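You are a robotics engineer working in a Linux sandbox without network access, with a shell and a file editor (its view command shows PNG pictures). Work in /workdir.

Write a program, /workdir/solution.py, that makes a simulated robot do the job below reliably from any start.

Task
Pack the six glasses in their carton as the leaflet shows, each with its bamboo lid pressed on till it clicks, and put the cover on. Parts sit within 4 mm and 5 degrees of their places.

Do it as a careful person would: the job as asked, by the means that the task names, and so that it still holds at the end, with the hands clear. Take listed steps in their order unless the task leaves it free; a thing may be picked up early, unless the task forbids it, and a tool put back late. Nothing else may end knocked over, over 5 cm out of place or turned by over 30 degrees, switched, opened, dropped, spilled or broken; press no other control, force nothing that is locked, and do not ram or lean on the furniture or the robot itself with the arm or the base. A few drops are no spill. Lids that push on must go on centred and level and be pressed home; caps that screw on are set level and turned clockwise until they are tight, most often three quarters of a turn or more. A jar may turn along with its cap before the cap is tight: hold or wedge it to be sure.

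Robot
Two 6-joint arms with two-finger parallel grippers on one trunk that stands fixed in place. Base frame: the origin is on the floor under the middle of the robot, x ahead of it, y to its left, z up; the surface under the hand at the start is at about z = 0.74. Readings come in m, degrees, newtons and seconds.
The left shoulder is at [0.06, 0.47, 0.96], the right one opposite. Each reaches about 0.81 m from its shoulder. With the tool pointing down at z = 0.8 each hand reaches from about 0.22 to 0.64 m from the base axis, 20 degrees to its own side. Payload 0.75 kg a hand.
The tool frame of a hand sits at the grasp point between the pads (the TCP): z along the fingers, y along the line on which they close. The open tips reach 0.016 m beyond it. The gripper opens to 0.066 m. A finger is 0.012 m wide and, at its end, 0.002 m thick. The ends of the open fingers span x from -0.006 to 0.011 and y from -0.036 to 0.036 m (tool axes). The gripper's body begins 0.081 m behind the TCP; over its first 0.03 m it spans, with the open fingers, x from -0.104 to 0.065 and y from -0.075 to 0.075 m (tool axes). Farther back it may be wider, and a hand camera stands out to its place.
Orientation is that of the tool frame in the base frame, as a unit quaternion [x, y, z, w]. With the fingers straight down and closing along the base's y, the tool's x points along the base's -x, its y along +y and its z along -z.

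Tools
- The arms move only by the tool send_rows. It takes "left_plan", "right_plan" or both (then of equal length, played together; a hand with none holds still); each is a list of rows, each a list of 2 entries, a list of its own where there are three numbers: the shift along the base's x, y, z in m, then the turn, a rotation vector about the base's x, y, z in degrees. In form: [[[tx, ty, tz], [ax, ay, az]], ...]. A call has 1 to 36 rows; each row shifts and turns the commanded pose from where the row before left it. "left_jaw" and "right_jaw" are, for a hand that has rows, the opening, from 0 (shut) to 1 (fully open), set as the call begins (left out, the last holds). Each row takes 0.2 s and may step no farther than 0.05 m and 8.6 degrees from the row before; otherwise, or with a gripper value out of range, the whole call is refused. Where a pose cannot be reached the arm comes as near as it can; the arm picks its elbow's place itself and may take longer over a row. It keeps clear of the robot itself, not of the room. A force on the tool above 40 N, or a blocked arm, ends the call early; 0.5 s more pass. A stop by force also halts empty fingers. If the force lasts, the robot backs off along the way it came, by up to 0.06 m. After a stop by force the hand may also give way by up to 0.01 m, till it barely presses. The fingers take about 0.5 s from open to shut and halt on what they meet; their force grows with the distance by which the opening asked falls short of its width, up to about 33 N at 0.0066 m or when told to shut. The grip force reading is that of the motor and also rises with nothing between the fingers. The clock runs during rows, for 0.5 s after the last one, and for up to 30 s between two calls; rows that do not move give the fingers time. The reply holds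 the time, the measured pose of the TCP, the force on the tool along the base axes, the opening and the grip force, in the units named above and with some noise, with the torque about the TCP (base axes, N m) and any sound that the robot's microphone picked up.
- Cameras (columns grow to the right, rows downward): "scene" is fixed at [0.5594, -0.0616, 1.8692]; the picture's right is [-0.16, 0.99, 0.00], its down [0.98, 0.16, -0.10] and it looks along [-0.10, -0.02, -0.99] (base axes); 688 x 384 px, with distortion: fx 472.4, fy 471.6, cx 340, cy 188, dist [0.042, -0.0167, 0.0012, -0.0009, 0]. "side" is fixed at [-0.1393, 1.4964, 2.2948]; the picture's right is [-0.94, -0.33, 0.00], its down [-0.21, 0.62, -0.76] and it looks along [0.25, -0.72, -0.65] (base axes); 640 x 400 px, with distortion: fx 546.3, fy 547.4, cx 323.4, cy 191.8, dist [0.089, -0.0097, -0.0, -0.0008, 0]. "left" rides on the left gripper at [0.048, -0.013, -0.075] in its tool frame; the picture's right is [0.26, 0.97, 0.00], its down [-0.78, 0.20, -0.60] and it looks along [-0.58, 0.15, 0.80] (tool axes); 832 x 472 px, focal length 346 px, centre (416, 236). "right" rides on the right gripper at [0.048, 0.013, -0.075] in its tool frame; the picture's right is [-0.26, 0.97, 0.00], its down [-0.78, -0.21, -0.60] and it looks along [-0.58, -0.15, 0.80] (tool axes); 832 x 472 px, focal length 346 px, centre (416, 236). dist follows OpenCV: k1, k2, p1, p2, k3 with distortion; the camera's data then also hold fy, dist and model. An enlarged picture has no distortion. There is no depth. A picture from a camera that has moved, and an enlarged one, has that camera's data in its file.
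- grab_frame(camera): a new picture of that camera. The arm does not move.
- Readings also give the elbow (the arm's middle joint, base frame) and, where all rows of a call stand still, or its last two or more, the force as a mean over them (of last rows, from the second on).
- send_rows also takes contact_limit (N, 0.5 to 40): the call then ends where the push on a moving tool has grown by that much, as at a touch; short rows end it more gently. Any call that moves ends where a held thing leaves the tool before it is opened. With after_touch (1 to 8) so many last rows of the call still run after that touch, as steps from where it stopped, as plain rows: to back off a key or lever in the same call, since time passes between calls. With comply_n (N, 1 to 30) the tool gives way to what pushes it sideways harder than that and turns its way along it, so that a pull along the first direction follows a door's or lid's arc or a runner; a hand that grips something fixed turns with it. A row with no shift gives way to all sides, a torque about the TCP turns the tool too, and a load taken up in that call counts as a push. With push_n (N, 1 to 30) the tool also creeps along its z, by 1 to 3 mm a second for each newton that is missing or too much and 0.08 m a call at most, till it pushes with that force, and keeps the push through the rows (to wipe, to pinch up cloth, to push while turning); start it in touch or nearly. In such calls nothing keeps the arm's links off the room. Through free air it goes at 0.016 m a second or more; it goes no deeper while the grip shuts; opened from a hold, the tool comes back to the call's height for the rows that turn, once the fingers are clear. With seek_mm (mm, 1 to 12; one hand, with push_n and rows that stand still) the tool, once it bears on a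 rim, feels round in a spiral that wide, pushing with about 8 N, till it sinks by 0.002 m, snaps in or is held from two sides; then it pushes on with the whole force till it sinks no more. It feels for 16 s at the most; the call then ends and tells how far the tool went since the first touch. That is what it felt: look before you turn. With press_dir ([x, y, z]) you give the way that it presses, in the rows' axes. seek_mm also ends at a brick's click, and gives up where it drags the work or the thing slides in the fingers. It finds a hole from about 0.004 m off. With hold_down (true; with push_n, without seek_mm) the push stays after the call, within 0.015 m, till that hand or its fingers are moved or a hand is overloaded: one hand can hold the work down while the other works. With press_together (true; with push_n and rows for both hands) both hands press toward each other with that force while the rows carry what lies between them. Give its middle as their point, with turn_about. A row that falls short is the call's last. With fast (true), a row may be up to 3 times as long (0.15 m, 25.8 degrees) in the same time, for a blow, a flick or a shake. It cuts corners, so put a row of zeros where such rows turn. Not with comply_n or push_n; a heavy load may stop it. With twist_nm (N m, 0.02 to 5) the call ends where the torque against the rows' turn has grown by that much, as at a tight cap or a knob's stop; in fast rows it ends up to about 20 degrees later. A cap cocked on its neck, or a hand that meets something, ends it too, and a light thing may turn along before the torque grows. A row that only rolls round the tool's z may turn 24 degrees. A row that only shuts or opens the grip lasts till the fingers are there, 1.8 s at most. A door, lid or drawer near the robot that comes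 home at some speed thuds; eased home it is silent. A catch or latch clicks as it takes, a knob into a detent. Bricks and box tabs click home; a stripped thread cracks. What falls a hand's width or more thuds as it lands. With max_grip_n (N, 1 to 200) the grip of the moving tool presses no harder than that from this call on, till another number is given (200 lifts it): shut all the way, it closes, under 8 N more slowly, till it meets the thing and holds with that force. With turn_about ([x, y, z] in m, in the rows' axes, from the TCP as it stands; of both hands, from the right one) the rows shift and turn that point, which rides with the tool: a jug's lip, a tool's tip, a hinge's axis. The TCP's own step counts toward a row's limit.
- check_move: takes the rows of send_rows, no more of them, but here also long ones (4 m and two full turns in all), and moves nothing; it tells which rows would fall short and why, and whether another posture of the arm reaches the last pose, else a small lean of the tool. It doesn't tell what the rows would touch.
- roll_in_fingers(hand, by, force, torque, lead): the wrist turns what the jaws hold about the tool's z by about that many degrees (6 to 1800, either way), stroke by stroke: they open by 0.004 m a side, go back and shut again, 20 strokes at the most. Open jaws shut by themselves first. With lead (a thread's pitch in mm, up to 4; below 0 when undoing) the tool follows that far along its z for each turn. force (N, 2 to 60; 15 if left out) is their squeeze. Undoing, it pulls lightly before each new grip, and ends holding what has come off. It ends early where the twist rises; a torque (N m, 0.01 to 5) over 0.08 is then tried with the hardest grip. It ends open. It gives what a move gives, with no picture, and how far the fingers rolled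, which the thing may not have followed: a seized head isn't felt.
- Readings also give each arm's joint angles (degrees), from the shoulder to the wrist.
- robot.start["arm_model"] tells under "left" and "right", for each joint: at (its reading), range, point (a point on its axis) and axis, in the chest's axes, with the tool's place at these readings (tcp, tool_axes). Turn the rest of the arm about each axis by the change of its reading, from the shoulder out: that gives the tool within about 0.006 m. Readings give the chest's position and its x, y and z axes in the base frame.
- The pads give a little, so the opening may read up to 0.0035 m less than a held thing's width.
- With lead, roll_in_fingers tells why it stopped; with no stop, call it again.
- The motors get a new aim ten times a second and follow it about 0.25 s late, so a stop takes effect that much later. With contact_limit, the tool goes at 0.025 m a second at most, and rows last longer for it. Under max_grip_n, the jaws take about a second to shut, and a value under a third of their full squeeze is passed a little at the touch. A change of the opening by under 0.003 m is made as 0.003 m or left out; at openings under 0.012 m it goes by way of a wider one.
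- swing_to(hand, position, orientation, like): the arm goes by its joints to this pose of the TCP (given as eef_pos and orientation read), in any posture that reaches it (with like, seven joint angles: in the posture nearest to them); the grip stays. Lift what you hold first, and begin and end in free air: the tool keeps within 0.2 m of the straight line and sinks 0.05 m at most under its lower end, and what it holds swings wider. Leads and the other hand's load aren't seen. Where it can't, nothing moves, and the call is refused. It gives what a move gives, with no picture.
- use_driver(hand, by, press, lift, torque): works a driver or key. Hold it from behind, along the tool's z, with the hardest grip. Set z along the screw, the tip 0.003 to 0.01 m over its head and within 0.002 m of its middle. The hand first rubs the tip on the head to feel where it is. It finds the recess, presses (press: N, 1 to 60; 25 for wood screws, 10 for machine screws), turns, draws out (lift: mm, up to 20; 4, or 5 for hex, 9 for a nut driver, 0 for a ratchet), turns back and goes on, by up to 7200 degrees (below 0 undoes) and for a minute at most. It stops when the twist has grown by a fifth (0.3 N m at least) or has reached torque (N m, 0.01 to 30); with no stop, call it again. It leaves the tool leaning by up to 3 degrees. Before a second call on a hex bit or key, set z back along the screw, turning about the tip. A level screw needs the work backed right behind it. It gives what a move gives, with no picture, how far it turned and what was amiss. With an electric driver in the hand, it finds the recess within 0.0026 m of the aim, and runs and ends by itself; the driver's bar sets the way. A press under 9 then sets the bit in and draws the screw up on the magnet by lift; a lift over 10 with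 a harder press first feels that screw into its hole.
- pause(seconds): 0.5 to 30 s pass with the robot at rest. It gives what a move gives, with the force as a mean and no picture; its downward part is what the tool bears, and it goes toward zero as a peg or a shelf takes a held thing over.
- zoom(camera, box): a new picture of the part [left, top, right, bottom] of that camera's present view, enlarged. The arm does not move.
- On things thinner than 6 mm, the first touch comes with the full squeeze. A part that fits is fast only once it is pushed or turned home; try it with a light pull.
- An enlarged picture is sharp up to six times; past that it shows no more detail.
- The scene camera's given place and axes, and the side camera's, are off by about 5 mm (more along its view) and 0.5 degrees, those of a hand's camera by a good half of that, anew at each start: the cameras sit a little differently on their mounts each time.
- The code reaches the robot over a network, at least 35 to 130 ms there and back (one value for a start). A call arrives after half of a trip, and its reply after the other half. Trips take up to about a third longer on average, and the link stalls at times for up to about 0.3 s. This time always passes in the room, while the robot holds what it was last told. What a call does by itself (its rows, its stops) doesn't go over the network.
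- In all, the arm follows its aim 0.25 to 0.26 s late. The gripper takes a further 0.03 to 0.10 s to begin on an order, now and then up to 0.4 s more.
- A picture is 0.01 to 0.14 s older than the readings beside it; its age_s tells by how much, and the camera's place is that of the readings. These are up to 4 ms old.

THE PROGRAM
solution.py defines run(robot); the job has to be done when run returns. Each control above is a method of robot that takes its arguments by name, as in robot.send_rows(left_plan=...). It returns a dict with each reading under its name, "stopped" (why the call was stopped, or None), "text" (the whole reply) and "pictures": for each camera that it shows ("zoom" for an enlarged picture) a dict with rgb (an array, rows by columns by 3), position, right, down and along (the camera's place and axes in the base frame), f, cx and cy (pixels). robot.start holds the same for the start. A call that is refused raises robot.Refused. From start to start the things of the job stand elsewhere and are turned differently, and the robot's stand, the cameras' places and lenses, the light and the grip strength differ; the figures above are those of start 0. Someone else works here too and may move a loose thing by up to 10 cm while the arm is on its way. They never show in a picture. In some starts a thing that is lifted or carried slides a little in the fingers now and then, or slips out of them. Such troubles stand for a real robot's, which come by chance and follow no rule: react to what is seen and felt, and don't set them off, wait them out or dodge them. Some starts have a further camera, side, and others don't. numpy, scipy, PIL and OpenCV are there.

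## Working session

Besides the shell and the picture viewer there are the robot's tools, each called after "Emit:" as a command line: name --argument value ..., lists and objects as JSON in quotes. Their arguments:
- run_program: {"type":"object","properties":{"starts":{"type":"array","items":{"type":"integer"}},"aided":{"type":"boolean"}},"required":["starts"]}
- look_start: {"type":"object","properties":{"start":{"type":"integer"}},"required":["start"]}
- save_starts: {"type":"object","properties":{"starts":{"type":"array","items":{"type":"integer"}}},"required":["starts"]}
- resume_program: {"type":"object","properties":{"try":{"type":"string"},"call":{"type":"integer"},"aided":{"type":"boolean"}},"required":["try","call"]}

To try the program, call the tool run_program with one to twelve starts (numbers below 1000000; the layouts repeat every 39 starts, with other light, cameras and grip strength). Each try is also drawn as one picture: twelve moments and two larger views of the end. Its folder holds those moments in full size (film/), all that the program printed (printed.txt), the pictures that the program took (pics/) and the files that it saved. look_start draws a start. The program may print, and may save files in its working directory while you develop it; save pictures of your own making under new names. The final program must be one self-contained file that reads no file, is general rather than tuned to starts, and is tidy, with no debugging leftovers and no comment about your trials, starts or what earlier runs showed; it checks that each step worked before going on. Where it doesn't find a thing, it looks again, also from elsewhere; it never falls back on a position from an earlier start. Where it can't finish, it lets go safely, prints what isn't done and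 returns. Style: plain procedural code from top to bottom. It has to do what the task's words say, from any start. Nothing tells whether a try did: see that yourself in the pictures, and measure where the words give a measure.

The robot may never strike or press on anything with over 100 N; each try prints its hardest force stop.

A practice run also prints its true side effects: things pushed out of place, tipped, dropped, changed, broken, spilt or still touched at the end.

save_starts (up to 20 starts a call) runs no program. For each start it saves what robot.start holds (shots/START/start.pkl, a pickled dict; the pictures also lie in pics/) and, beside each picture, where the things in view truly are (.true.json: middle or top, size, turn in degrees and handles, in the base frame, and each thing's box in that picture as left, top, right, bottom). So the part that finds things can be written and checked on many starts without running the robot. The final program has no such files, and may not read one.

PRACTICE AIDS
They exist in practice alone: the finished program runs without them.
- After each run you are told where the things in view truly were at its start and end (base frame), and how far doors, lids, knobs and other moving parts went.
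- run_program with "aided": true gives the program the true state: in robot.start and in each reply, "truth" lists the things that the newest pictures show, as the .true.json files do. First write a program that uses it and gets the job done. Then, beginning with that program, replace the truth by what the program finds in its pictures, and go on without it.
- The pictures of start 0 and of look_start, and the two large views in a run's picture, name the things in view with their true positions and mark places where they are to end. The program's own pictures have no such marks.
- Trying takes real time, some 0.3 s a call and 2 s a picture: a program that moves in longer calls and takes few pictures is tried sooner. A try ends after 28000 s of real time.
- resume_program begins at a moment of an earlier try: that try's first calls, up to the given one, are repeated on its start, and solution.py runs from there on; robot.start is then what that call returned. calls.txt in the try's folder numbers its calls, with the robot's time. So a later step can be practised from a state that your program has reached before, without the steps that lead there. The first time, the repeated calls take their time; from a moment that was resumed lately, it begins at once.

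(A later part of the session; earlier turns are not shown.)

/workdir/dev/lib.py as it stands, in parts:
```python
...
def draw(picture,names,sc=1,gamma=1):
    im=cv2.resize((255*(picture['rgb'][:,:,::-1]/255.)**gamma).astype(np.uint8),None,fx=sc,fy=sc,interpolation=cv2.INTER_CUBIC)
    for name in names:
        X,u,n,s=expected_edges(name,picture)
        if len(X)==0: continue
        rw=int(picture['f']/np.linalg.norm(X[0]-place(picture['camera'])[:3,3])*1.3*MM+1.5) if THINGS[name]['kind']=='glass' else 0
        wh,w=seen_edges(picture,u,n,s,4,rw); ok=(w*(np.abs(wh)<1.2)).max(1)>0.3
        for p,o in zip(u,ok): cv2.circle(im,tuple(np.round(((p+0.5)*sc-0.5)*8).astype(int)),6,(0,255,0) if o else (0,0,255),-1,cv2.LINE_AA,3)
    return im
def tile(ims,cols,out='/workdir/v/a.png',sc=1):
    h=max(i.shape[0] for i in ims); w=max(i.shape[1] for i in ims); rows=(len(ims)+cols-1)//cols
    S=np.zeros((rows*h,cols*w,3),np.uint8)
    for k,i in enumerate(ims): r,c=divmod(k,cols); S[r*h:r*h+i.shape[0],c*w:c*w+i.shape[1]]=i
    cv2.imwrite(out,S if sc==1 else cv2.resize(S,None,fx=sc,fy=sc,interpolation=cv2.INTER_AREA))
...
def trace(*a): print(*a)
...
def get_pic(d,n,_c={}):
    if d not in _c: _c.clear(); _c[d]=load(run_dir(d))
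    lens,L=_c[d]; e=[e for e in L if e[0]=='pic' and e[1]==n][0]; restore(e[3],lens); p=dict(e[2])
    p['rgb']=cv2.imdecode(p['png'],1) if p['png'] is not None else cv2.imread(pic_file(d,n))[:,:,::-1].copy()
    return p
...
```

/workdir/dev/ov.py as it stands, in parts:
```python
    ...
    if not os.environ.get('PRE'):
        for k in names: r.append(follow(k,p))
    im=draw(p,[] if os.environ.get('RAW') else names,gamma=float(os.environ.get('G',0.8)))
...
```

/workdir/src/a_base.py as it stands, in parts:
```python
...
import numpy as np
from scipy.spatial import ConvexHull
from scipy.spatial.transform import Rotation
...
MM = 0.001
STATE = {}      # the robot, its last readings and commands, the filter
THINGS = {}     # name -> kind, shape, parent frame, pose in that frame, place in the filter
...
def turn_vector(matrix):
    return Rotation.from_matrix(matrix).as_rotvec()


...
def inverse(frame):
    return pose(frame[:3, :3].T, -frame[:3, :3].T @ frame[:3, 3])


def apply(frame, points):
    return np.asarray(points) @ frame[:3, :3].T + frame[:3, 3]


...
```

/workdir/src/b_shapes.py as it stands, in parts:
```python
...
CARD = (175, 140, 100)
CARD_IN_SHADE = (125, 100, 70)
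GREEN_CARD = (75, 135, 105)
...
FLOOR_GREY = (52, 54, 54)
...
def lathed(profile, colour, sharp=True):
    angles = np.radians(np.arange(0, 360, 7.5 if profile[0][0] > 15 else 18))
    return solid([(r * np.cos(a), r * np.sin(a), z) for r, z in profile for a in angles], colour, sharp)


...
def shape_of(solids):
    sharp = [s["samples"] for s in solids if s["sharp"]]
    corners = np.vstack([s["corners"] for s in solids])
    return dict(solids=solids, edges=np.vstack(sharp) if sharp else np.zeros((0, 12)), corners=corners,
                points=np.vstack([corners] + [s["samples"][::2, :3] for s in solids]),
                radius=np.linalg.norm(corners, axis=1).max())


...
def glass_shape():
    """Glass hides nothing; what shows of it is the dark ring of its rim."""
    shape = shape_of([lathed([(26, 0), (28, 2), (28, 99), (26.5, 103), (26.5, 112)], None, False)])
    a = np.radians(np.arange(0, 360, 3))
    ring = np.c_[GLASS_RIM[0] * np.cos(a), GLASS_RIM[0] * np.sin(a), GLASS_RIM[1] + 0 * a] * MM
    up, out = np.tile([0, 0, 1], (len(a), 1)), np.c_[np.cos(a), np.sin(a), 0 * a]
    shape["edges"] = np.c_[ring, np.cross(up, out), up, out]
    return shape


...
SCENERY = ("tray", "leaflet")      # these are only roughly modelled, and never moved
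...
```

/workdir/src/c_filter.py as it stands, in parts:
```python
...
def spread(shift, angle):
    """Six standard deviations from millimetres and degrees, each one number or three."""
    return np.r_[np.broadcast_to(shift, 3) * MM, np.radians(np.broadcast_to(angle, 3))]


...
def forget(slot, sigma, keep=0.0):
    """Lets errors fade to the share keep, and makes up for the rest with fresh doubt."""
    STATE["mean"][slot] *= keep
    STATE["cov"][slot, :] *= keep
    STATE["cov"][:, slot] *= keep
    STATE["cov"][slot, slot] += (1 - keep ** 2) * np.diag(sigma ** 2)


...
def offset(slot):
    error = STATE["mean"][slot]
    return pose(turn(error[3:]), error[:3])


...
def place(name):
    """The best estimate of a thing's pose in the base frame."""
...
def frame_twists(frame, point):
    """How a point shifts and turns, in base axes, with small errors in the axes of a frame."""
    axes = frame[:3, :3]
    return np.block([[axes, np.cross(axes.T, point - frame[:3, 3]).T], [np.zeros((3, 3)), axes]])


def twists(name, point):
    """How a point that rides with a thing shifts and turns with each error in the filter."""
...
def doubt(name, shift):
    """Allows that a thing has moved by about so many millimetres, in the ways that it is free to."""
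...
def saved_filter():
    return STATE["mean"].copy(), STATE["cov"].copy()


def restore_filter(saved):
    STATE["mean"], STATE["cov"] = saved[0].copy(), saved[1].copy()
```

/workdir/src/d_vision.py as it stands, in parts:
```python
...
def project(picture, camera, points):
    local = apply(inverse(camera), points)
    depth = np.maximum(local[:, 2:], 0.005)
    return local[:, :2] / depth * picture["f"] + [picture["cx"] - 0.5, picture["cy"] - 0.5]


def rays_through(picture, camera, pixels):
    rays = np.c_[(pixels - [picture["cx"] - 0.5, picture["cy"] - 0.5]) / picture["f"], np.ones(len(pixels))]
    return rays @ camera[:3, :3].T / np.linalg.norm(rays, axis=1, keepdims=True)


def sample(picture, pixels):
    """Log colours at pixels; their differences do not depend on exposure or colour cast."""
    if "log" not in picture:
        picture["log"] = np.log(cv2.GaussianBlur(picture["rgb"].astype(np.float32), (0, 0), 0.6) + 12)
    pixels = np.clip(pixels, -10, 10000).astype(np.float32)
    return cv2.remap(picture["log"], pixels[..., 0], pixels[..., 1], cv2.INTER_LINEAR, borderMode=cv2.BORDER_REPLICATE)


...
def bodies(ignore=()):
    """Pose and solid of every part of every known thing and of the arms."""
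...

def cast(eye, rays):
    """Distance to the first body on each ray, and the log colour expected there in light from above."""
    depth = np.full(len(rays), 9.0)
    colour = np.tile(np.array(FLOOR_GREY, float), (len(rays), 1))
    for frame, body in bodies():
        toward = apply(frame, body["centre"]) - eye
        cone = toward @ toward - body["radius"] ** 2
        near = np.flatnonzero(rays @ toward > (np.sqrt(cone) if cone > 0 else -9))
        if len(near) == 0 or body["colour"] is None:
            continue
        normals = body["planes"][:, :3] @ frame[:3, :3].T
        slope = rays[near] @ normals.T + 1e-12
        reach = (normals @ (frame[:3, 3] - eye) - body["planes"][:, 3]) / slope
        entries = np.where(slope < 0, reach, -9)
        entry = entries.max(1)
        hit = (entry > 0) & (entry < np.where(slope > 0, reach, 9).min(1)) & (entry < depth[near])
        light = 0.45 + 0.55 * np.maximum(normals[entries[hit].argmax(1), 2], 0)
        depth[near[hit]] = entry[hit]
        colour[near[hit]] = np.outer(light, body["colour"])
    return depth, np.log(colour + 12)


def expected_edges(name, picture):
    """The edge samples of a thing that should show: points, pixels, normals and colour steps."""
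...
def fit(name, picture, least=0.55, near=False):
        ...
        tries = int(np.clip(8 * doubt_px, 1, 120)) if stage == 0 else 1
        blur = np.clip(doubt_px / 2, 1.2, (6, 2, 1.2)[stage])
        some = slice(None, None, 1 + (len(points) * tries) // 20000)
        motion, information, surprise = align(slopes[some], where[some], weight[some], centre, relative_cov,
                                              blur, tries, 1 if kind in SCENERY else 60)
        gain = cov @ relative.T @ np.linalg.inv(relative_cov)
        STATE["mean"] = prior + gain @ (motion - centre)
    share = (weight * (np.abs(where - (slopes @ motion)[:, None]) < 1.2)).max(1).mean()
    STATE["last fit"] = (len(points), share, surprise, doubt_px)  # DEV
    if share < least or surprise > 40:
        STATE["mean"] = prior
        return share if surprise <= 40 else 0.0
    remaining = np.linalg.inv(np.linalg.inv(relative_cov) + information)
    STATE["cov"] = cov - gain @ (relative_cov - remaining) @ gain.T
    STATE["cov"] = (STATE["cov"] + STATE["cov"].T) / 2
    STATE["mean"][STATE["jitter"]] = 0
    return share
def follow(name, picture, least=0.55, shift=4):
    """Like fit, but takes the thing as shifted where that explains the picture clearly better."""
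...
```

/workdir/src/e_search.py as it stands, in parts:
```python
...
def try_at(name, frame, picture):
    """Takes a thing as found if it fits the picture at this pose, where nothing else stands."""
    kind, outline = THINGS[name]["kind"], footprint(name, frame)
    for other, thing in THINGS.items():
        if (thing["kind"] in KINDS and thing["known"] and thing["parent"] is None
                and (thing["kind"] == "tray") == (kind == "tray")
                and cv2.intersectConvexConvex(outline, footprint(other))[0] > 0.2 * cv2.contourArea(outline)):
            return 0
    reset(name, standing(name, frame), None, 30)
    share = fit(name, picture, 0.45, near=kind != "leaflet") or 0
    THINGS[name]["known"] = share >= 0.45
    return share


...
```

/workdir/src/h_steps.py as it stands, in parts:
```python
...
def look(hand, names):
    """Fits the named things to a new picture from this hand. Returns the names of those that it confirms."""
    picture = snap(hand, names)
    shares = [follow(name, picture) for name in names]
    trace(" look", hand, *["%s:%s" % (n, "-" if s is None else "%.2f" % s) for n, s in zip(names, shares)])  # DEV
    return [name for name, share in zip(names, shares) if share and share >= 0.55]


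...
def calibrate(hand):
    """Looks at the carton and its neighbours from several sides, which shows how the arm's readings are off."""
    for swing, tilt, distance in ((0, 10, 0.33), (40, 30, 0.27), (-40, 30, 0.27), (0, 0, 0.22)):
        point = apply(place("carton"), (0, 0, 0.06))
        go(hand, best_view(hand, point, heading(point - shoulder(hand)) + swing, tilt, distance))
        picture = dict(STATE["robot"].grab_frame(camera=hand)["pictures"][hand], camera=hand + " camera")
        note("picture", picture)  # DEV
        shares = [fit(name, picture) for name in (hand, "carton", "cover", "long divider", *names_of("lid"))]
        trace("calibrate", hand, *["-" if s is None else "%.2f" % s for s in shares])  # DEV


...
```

View /workdir/v/a.png

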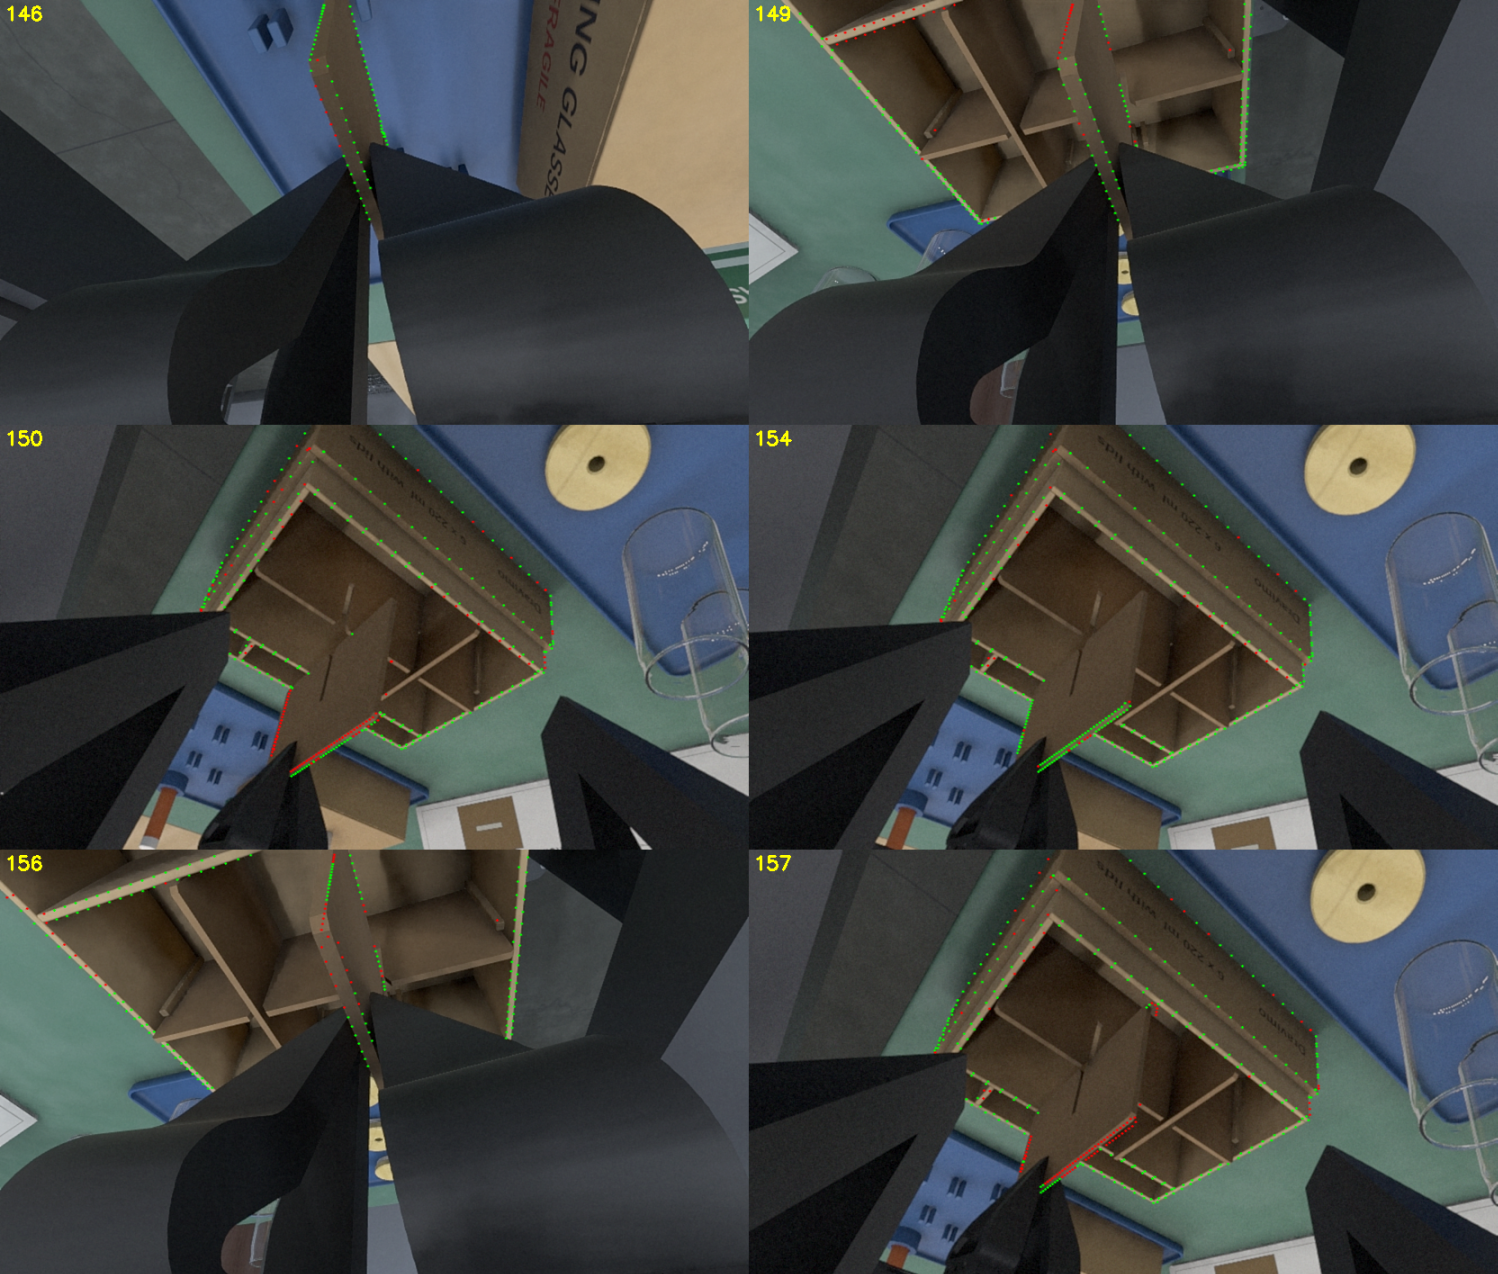

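```bash
cd /workdir/dev; cat > t.py <<'EOF'
from lib import *
d='016_start0'; name='short divider 2'
for n in (137,140,143,146,149,150,153,154,156,157):
    p=get_pic(d,n); t=THINGS[name]
    print(n,p['camera'],t['parent'],(inverse(place('right'))@place(name))[:3,3]*1e3, np.degrees(turn_vector((inverse(place('right'))@place(name))[:3,:3])))
ims=[]
for n in (143,146,149,153,156):
    p=get_pic(d,n); im=p['rgb'][:,:,::-1]; print(im.shape,p['f'])
    ims.append(cv2.resize((255*(im[0:280,300:480]/255.)**0.7).astype(np.uint8),None,fx=2,fy=2,interpolation=cv2.INTER_CUBIC))
tile(ims,5)
EOF
python3 t.py
```

```text
137 right camera None [ -8.668  -2.085 151.831] [-178.638    0.434   15.338]
140 right camera None [ -9.218  -0.913 114.701] [-179.037    0.216   15.601]
143 right camera None [-10.333  -0.565  77.915] [-179.2      0.033   15.733]
146 right camera right [-10.235   0.     77.898] [179.31   -0.    -15.742]
149 right camera right [-10.338  -0.049  77.197] [-179.295   -0.054   15.277]
150 left camera right [-15.184   0.102  76.604] [-179.227   -0.021   15.069]
153 right camera right [-14.856   0.259  76.223] [-179.161   -0.136   15.401]
154 left camera right [-14.911   0.233  76.2  ] [-179.152   -0.132   15.348]
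156 right camera right [-15.001   0.271  75.884] [-179.146   -0.034   15.163]
157 left camera right [-14.747   0.238  75.822] [-179.035    0.052   15.804]
(472, 832, 3) 346.2
(472, 832, 3) 346.2
(472, 832, 3) 346.2
(472, 832, 3) 346.2
(472, 832, 3) 346.2
```

View /workdir/v/a.png

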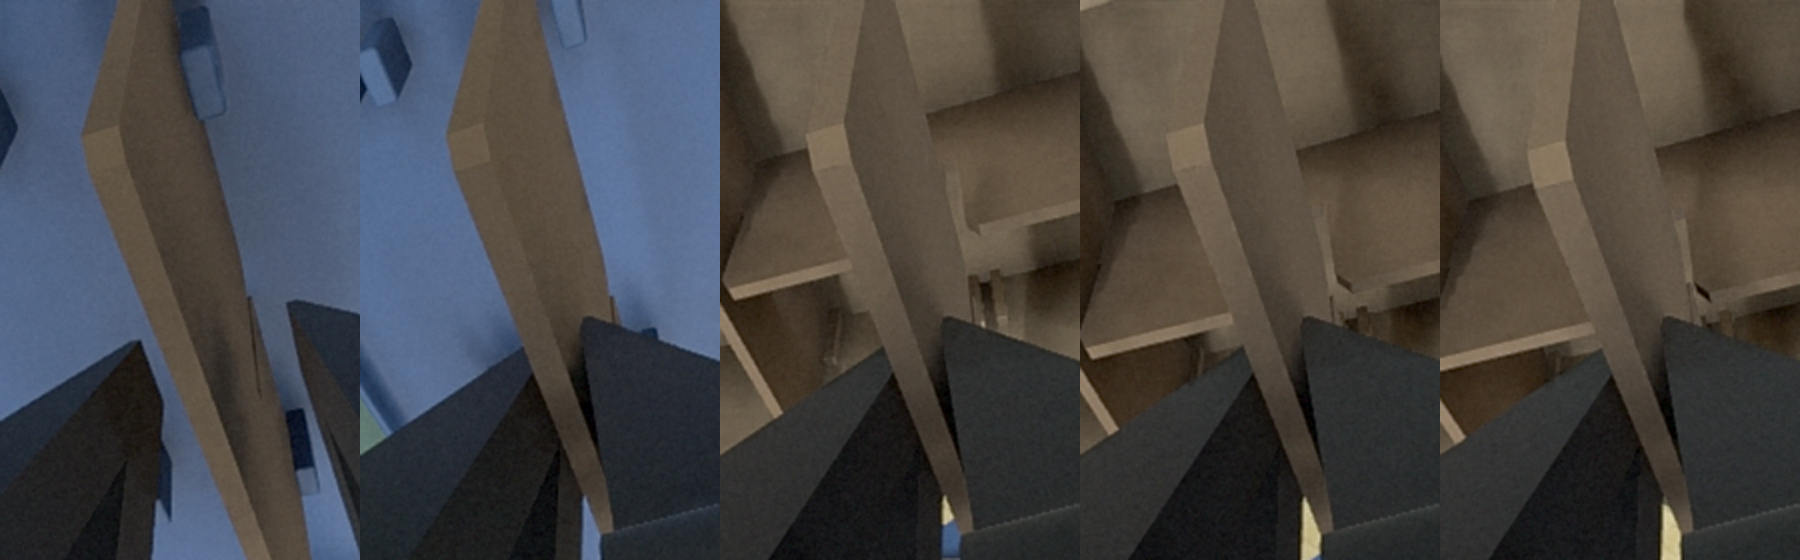

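```bash
cd /workdir/dev; cat > t.py <<'EOF'
from lib import *
ims=[]
for d,name,ns in (('016_start7','glass 6',(275,)),('016_start28','glass 3',(310,312,320,321,348))):
  for n in ns:
    p=get_pic(d,n); s=follow(name,p,0.3); 
    X,u,_,_=expected_edges(name,p); c=u.mean(0); r=max(np.ptp(u,axis=0).max()*0.65,60)
    im=draw(p,[],gamma=0.7); M=np.array([[300/r,0,300-c[0]*300/r],[0,300/r,300-c[1]*300/r]])
    im=cv2.warpAffine(im,M,(600,600),flags=cv2.INTER_CUBIC)
    for q in u[::3]: cv2.circle(im,tuple((M@[*q,1]).round().astype(int)),1,(0,0,255),-1)
    cv2.putText(im,'%d %.2f'%(n,s or 0),(5,22),0,0.7,(0,255,255),2); ims.append(im)
tile(ims,3)
EOF
python3 t.py
```

```text
   shifted glass 3 0.57
```

View /workdir/v/a.png

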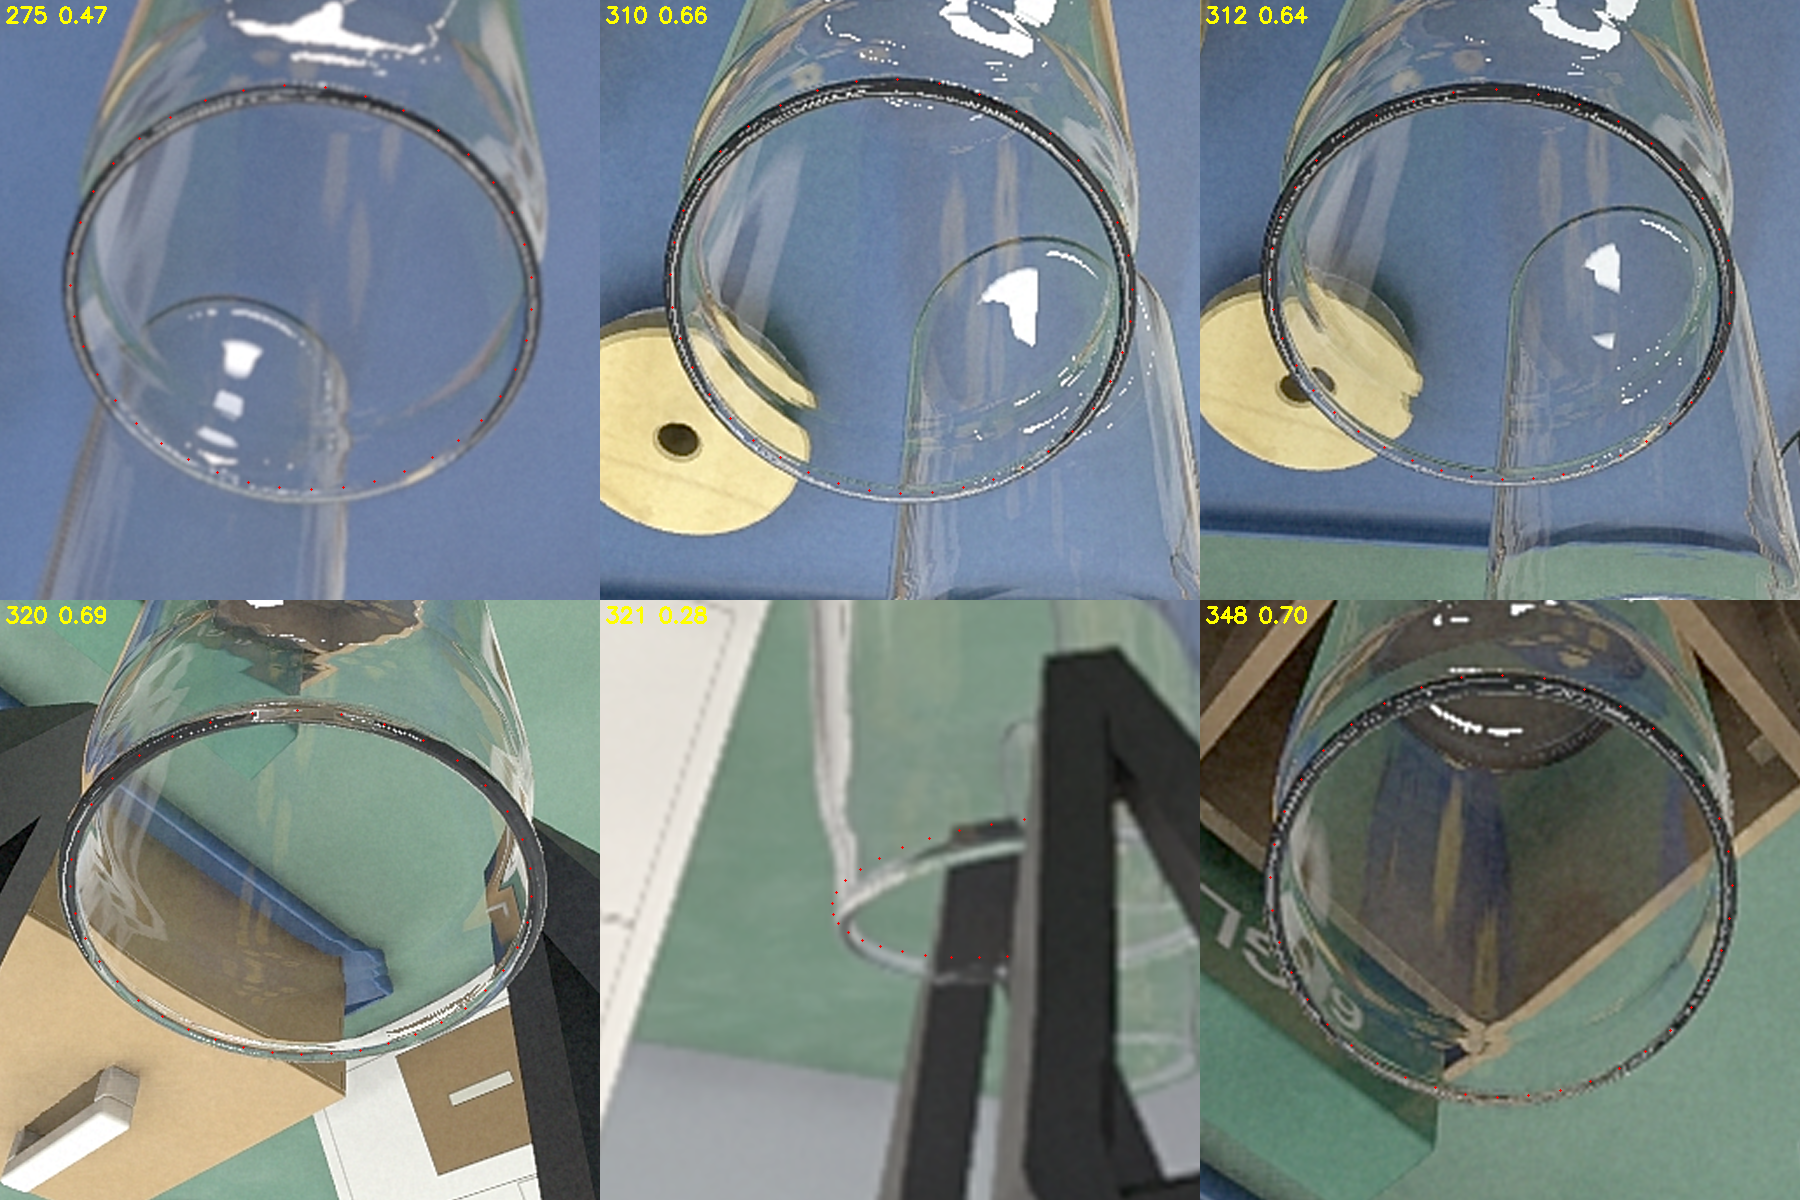

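```bash
cd /workdir; cp -r src src_old1; python3 - <<'EOF'
import re
p='src/d_vision.py'; s=open(p).read()
a=s.index('def cast('); 
new='''def cast(eye, rays, ignore):
    """Distance to the first body on each ray, and the log colour expected there in light from above."""
    depth, opaque = np.full((2, len(rays)), 9.0)
    colour = np.tile(np.array(FLOOR_GREY, float), (len(rays), 1))
    for frame, body in bodies(ignore):
        toward = apply(frame, body["centre"]) - eye
        cone = toward @ toward - body["radius"] ** 2
        near = np.flatnonzero(rays @ toward > (np.sqrt(cone) if cone > 0 else -9))
        if len(near) == 0:
            continue
        normals = body["planes"][:, :3] @ frame[:3, :3].T
        slope = rays[near] @ normals.T + 1e-12
        reach = (normals @ (frame[:3, 3] - eye) - body["planes"][:, 3]) / slope
        entries = np.where(slope < 0, reach, -9)
        entry = entries.max(1)
        hit = (entry > 0) & (entry < np.where(slope > 0, reach, 9).min(1)) & (entry < opaque[near])
        depth[near[hit]] = np.minimum(depth[near[hit]], entry[hit])
        if body["colour"] is not None:
            opaque[near[hit]] = entry[hit]
            light = 0.45 + 0.55 * np.maximum(normals[entries[hit].argmax(1), 2], 0)
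            colour[near[hit]] = np.outer(light, body["colour"])
    return depth, np.log(colour + 12)


def expected_edges(name, picture):
    """The edge samples of a thing that should show in a picture.

    Each has a point, a pixel, a normal (a pixel long, or more where pixels are finer than the model),
    the colour step across it (zero where that is uncertain) and, on a glass's rim, the rim's half width.
    """
    frame, camera = place(name) @ offset(STATE["jitter"]), place(picture["camera"])
    eye, is_glass = camera[:3, 3], THINGS[name]["kind"] == "glass"
    edges = THINGS[name]["shape"]["edges"]
    view = apply(inverse(frame), eye) - edges[:, :3]
    front_a, front_b = (view * edges[:, 6:9]).sum(1) > 0, (view * edges[:, 9:]).sum(1) > 0
    crease = (edges[:, 6:9] * edges[:, 9:]).sum(1) < 0.9
    edges = edges[np.where(crease, front_a | front_b, front_a != front_b)]
    pixels = project(picture, camera, apply(frame, edges[:, :3]))
    edges = edges[((pixels > 3) & (pixels < np.array(picture["rgb"].shape[1::-1]) - 4)).all(1)]
    edges = edges[::len(edges) // 700 + 1]
    points = apply(frame, edges[:, :3])
    pixels = project(picture, camera, points)
    along = project(picture, camera, points + 1e-5 * edges[:, 3:6] @ frame[:3, :3].T) - pixels
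    normals = along[:, ::-1] * [-1, 1] / (np.linalg.norm(along, axis=1, keepdims=True) + 1e-12)
    probes = np.vstack([pixels, pixels + 1.5 * normals, pixels - 1.5 * normals])
    depth, colour = cast(eye, rays_through(picture, camera, probes), [name] * is_glass)
    depth, colour = depth.reshape(3, -1), colour.reshape(3, -1, 3)
    distance = np.linalg.norm(points - eye, axis=1)
    steps = colour[1] - colour[2]
    steps[is_glass | (np.linalg.norm(steps, axis=1) < 0.4)] = 0
    per_mm = picture["f"] * MM / ((points - eye) @ camera[:3, 2])
    unit = np.maximum(1, per_mm * (0.5 if is_glass else 0.3))
    rim = 1.15 * per_mm / unit * (is_glass & (edges[:, 2] > 105 * MM))
    shows = (depth[0] > distance - 0.7 * MM) & (depth.min(0) > distance - 15 * MM)
    return dict(points=points[shows], pixels=pixels[shows], normals=(normals * unit[:, None])[shows],
                steps=steps[shows], rim=rim[shows], sure=((rim > 0) | steps.any(1))[shows])


def seen_edges(picture, edges, reach):
    """Offsets along the normals, and weights, of the best matches in the picture for each edge sample."""
    offsets = np.arange(-reach - 1, reach + 2)
    normals, steps, rim = edges["normals"][:, None], edges["steps"], edges["rim"][:, None]

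    def profile(shift):
        lines = edges["pixels"][:, None] + (offsets + shift)[..., None] * normals
        return sum(sample(picture, lines + k * normals[..., ::-1] * [1, -1]) for k in (-1.3, 0, 1.3)) / 3

    after, before = profile(rim + 1), profile(-rim - 1)
    size, change = np.linalg.norm(steps, axis=1)[:, None] + 1e-9, np.linalg.norm(after - before, axis=2) + 1e-9
    signal = np.where(size > 0.1, np.einsum("ijk,ik->ij", after - before, steps) / size, change)
    weight = np.where(size > 0.1, np.minimum((signal - 0.06) / (0.15 * size), (signal / change - 0.3) / 0.4),
                      np.minimum((signal - 0.08) / 0.25, 0.5))
    if rim.any():
        ridge = np.mean([np.minimum(np.linalg.norm(inner - after, axis=2), np.linalg.norm(inner - before, axis=2))
                         for inner in (profile(k * rim) for k in (-0.55, 0, 0.55))], axis=0)
        signal, weight = np.where(rim > 0, ridge, signal), np.where(rim > 0, (ridge - 0.06) / 0.15, weight)
    left, centre, right = signal[:, :-2], signal[:, 1:-1], signal[:, 2:]
    weight = np.clip(weight[:, 1:-1], 0, 1) * ((centre >= left) & (centre > right))
    where = offsets[1:-1] + 0.5 * (left - right) / np.minimum(left - 2 * centre + right, -1e-6)
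    best = np.argsort(-weight * (1 + centre), axis=1)[:, :min(2 + reach // 4, 8)]
    return np.take_along_axis(where, best, 1), np.take_along_axis(weight, best, 1)


def align(slopes, where, weight, centre, cov, blur, tries, worth):
    """The small motion that best lays the edges on their matches, annealed from many starting guesses."""
    firmness, size = np.linalg.inv(cov), len(centre)
    share = min(1.0, worth / len(slopes))
    guesses = np.zeros((tries, size))
    guesses[1:] = centre + 1.3 * STATE["random"].standard_normal((tries - 1, size)) @ np.linalg.cholesky(cov).T
    products = (slopes[:, :, None] * slopes[:, None]).reshape(len(slopes), -1)
    while True:
        for _ in range(2):
            near = weight * np.exp(-0.5 * ((where - (guesses @ slopes.T)[:, :, None]) / blur) ** 2)
            total = near.sum(2)
            trust = share / blur ** 2 / (total + 0.15)
            information = ((trust * total) @ products).reshape(-1, size, size)
            pull = (trust * (near * where).sum(2)) @ slopes + firmness @ centre
            guesses = np.linalg.solve(information + firmness, pull[..., None])[..., 0]
        surprise = np.einsum("ij,jk,ik->i", guesses - centre, firmness, guesses - centre)
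        order = np.argsort(surprise / 2 - share * np.log(total + 0.15).sum(1))
        if blur <= 0.6:
            return guesses[order[0]], information[order[0]], surprise[order[0]]
        guesses = guesses[order[:len(order) // 2 + 1]]
        blur = max(0.6, 0.65 * blur)


def sensitivity(name, picture, edges):
    """How the filter's errors move a thing against a camera, and how that motion shifts the edge samples."""
    camera, points, normals = place(picture["camera"]), edges["points"], edges["normals"]
    pivot = points.mean(0)
    relative = twists(name, pivot) - twists(picture["camera"], pivot)
    relative[:, STATE["jitter"]] = frame_twists(place(name), pivot)
    shifts = np.array([((project(picture, camera, points + 1e-6 * axis) - edges["pixels"]) * normals).sum(1)
                       for axis in np.eye(3)]).T / (1e-6 * (normals ** 2).sum(1, keepdims=True))
    return relative, np.c_[shifts, np.cross(points - pivot, shifts)]


def fit(name, pictures, least=0.55, near=False):
    """Fits a thing to pictures of one moment and, if the share least of its edges match, corrects the filter.

    Returns that share, or None where too little of the thing is in view. With near, the edges are
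    only sought close to where they are expected.
    """
    forget(STATE["jitter"], spread(0.15, 0.1))
    prior, cov = STATE["mean"].copy(), STATE["cov"]
    for stage in (1 if near else 0, 1, 2):
        views = [(picture, expected_edges(name, picture)) for picture in pictures]
        views = [(picture, edges) for picture, edges in views if edges["sure"].sum() >= 16]
        if not views:
            STATE["mean"] = prior
            return None
        relative, slopes = zip(*[sensitivity(name, *view) for view in views])
        relative, slopes = np.vstack(relative), block_diag(*slopes)
        relative_cov = relative @ cov @ relative.T
        doubt_px = np.sqrt(np.percentile(((slopes @ relative_cov) * slopes).sum(1), 90))
        reach = int(min(3.5 * doubt_px + 4, (70, 8, 4)[stage]))
        where, weight = map(np.vstack, zip(*[seen_edges(*view, reach) for view in views]))
        centre = relative @ (prior - STATE["mean"])
        tries = int(np.clip(8 * doubt_px, 1, 120)) if stage == 0 else 1
        blur = np.clip(doubt_px / 2, 1.2, (6, 2, 1.2)[stage])
        some = slice(None, None, 1 + (len(slopes) * tries) // 20000)
        worth = 1 if THINGS[name]["kind"] in SCENERY else 60 * len(views)
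        motion, information, surprise = align(slopes[some], where[some], weight[some], centre, relative_cov,
                                              blur, tries, worth)
        gain = cov @ relative.T @ np.linalg.inv(relative_cov)
        STATE["mean"] = prior + gain @ (motion - centre)
    matches = (weight * (np.abs(where - (slopes @ motion)[:, None]) < 1.2)).max(1)
    sure = np.concatenate([edges["sure"] for _, edges in views])
    share, STATE["evidence"] = matches[sure].mean(), (matches.sum(), len(matches))
    STATE["last fit"] = (sure.sum(), len(sure), share, matches.mean(), surprise, doubt_px)  # DEV
    if share < least or surprise > 40:
        STATE["mean"] = prior
        return share if surprise <= 40 else 0.0
    remaining = np.linalg.inv(np.linalg.inv(relative_cov) + information)
    STATE["cov"] = cov - gain @ (relative_cov - remaining) @ gain.T
    STATE["cov"] = (STATE["cov"] + STATE["cov"].T) / 2
    STATE["mean"][STATE["jitter"]] = 0
    return share


def follow(name, pictures, least=0.55):
    """Like fit, but takes the thing as shifted where that explains the pictures clearly better."""
    before = saved_filter()
    share = fit(name, pictures, least)
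    for shift, enough in ((4, 0.88), (14, 0.6)):
        if share is None or share > enough:
            break
        best, evidence = saved_filter(), STATE["evidence"]
        restore_filter(before)
        doubt(name, shift)
        shifted = fit(name, pictures, max(least, share + 0.05)) or 0
        matched, count = STATE["evidence"]
        if shifted >= max(least, share + 0.05) and matched > evidence[0] * count / evidence[1] + 0.04 * count + 6:
            trace("   shifted", name, shift, "%.2f > %.2f" % (shifted, share), np.round([*evidence, matched, count]))  # DEV
            share = shifted
        else:
            restore_filter(best)
            STATE["evidence"] = evidence
    return share


'''
s=s[:a]+new
open(p,'w').write(s)
p='src/a_base.py'; s=open(p).read()
s=s.replace("from scipy.spatial import ConvexHull","from scipy.linalg import block_diag\nfrom scipy.spatial import ConvexHull")
open(p,'w').write(s)
p='src/b_shapes.py'; s=open(p).read()
s=s.replace("CARD_IN_SHADE = (125, 100, 70)","CARD_IN_SHADE = (85, 68, 48)")
s=s.replace('''    """Glass hides nothing; what shows of it is the dark ring of its rim."""
    shape = shape_of([lathed([(26, 0), (28, 2), (28, 99), (26.5, 103), (26.5, 112)], None, False)])''','''    """Glass has no colour; what shows of it is its outline and the ring of its rim."""
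    shape = shape_of([lathed([(26, 0), (28, 2), (28, 99), (26.5, 103), (26.5, 112)], None)])''')
s=s.replace('''    shape["edges"] = np.c_[ring, np.cross(up, out), up, out]''','''    outline = shape["edges"][(shape["edges"][:, 2] > 3 * MM) & (shape["edges"][:, 2] < 98 * MM)]
    shape["edges"] = np.vstack([np.c_[ring, np.cross(up, out), up, out], outline])''')
open(p,'w').write(s)
p='src/e_search.py'; s=open(p).read()
s=s.replace("fit(name, picture, 0.45","fit(name, [picture], 0.45")
open(p,'w').write(s)
p='src/h_steps.py'; s=open(p).read()
s=s.replace("[follow(name, picture) for","[follow(name, [picture]) for").replace("[fit(name, picture) for","[fit(name, [picture]) for")
open(p,'w').write(s)
p='dev/lib.py'; s=open(p).read()
a=s.index("        X,u,n,s=expected_edges"); b=s.index("    return im\ndef tile")
s=s[:a]+'''        E=expected_edges(name,picture)
        if len(E['points'])==0: continue
        wh,w=seen_edges(picture,E,4); ok=(w*(np.abs(wh)<1.2)).max(1)>0.3
        for p,o,su in zip(E['pixels'],ok,E['sure']): cv2.circle(im,tuple(np.round(((p+0.5)*sc-0.5)*8).astype(int)),6,((0,255,0) if o else (0,0,255)) if su else ((255,255,0) if o else (255,0,255)),-1,cv2.LINE_AA,3)
'''+s[b:]
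open(p,'w').write(s)
p='dev/ov.py'; s=open(p).read()
s=s.replace("follow(k,p)","follow(k,[p])")
open(p,'w').write(s)
EOF
cd dev; cat > t.py <<'EOF'
from lib import *
ims=[]
for d,name,ns in (('016_start7','glass 6',(275,)),('016_start28','glass 3',(310,312,320,321,348))):
  for n in ns:
    p=get_pic(d,n); doubt(name,2); s=follow(name,[p],0.3); print(n,np.round(STATE['last fit'],2))
    u=expected_edges(name,p)['pixels']; c=(u.max(0)+u.min(0))/2; r=max(np.ptp(u,axis=0).max()*0.55,60)
    im=draw(p,[name],sc=2,gamma=0.7); c*=2; r*=2; M=np.array([[300/r,0,300-c[0]*300/r],[0,300/r,300-c[1]*300/r]])
    im=cv2.warpAffine(im,M,(600,600),flags=cv2.INTER_CUBIC)
    cv2.putText(im,'%d %.2f'%(n,s or 0),(5,22),0,0.7,(0,255,255),2); ims.append(im)
tile(ims,3)
EOF
python3 t.py
```

```text
275 [120.   196.     0.96   0.77  11.78   4.79]
310 [120.   196.     0.98   0.78   1.33   4.79]
312 [120.   196.     0.92   0.76   5.58   4.36]
320 [120.   196.     0.93   0.76   5.5    4.14]
321 [ 55.   130.     0.67   0.54   4.61   8.3 ]
348 [120.   157.     0.81   0.73   1.9    9.71]
```

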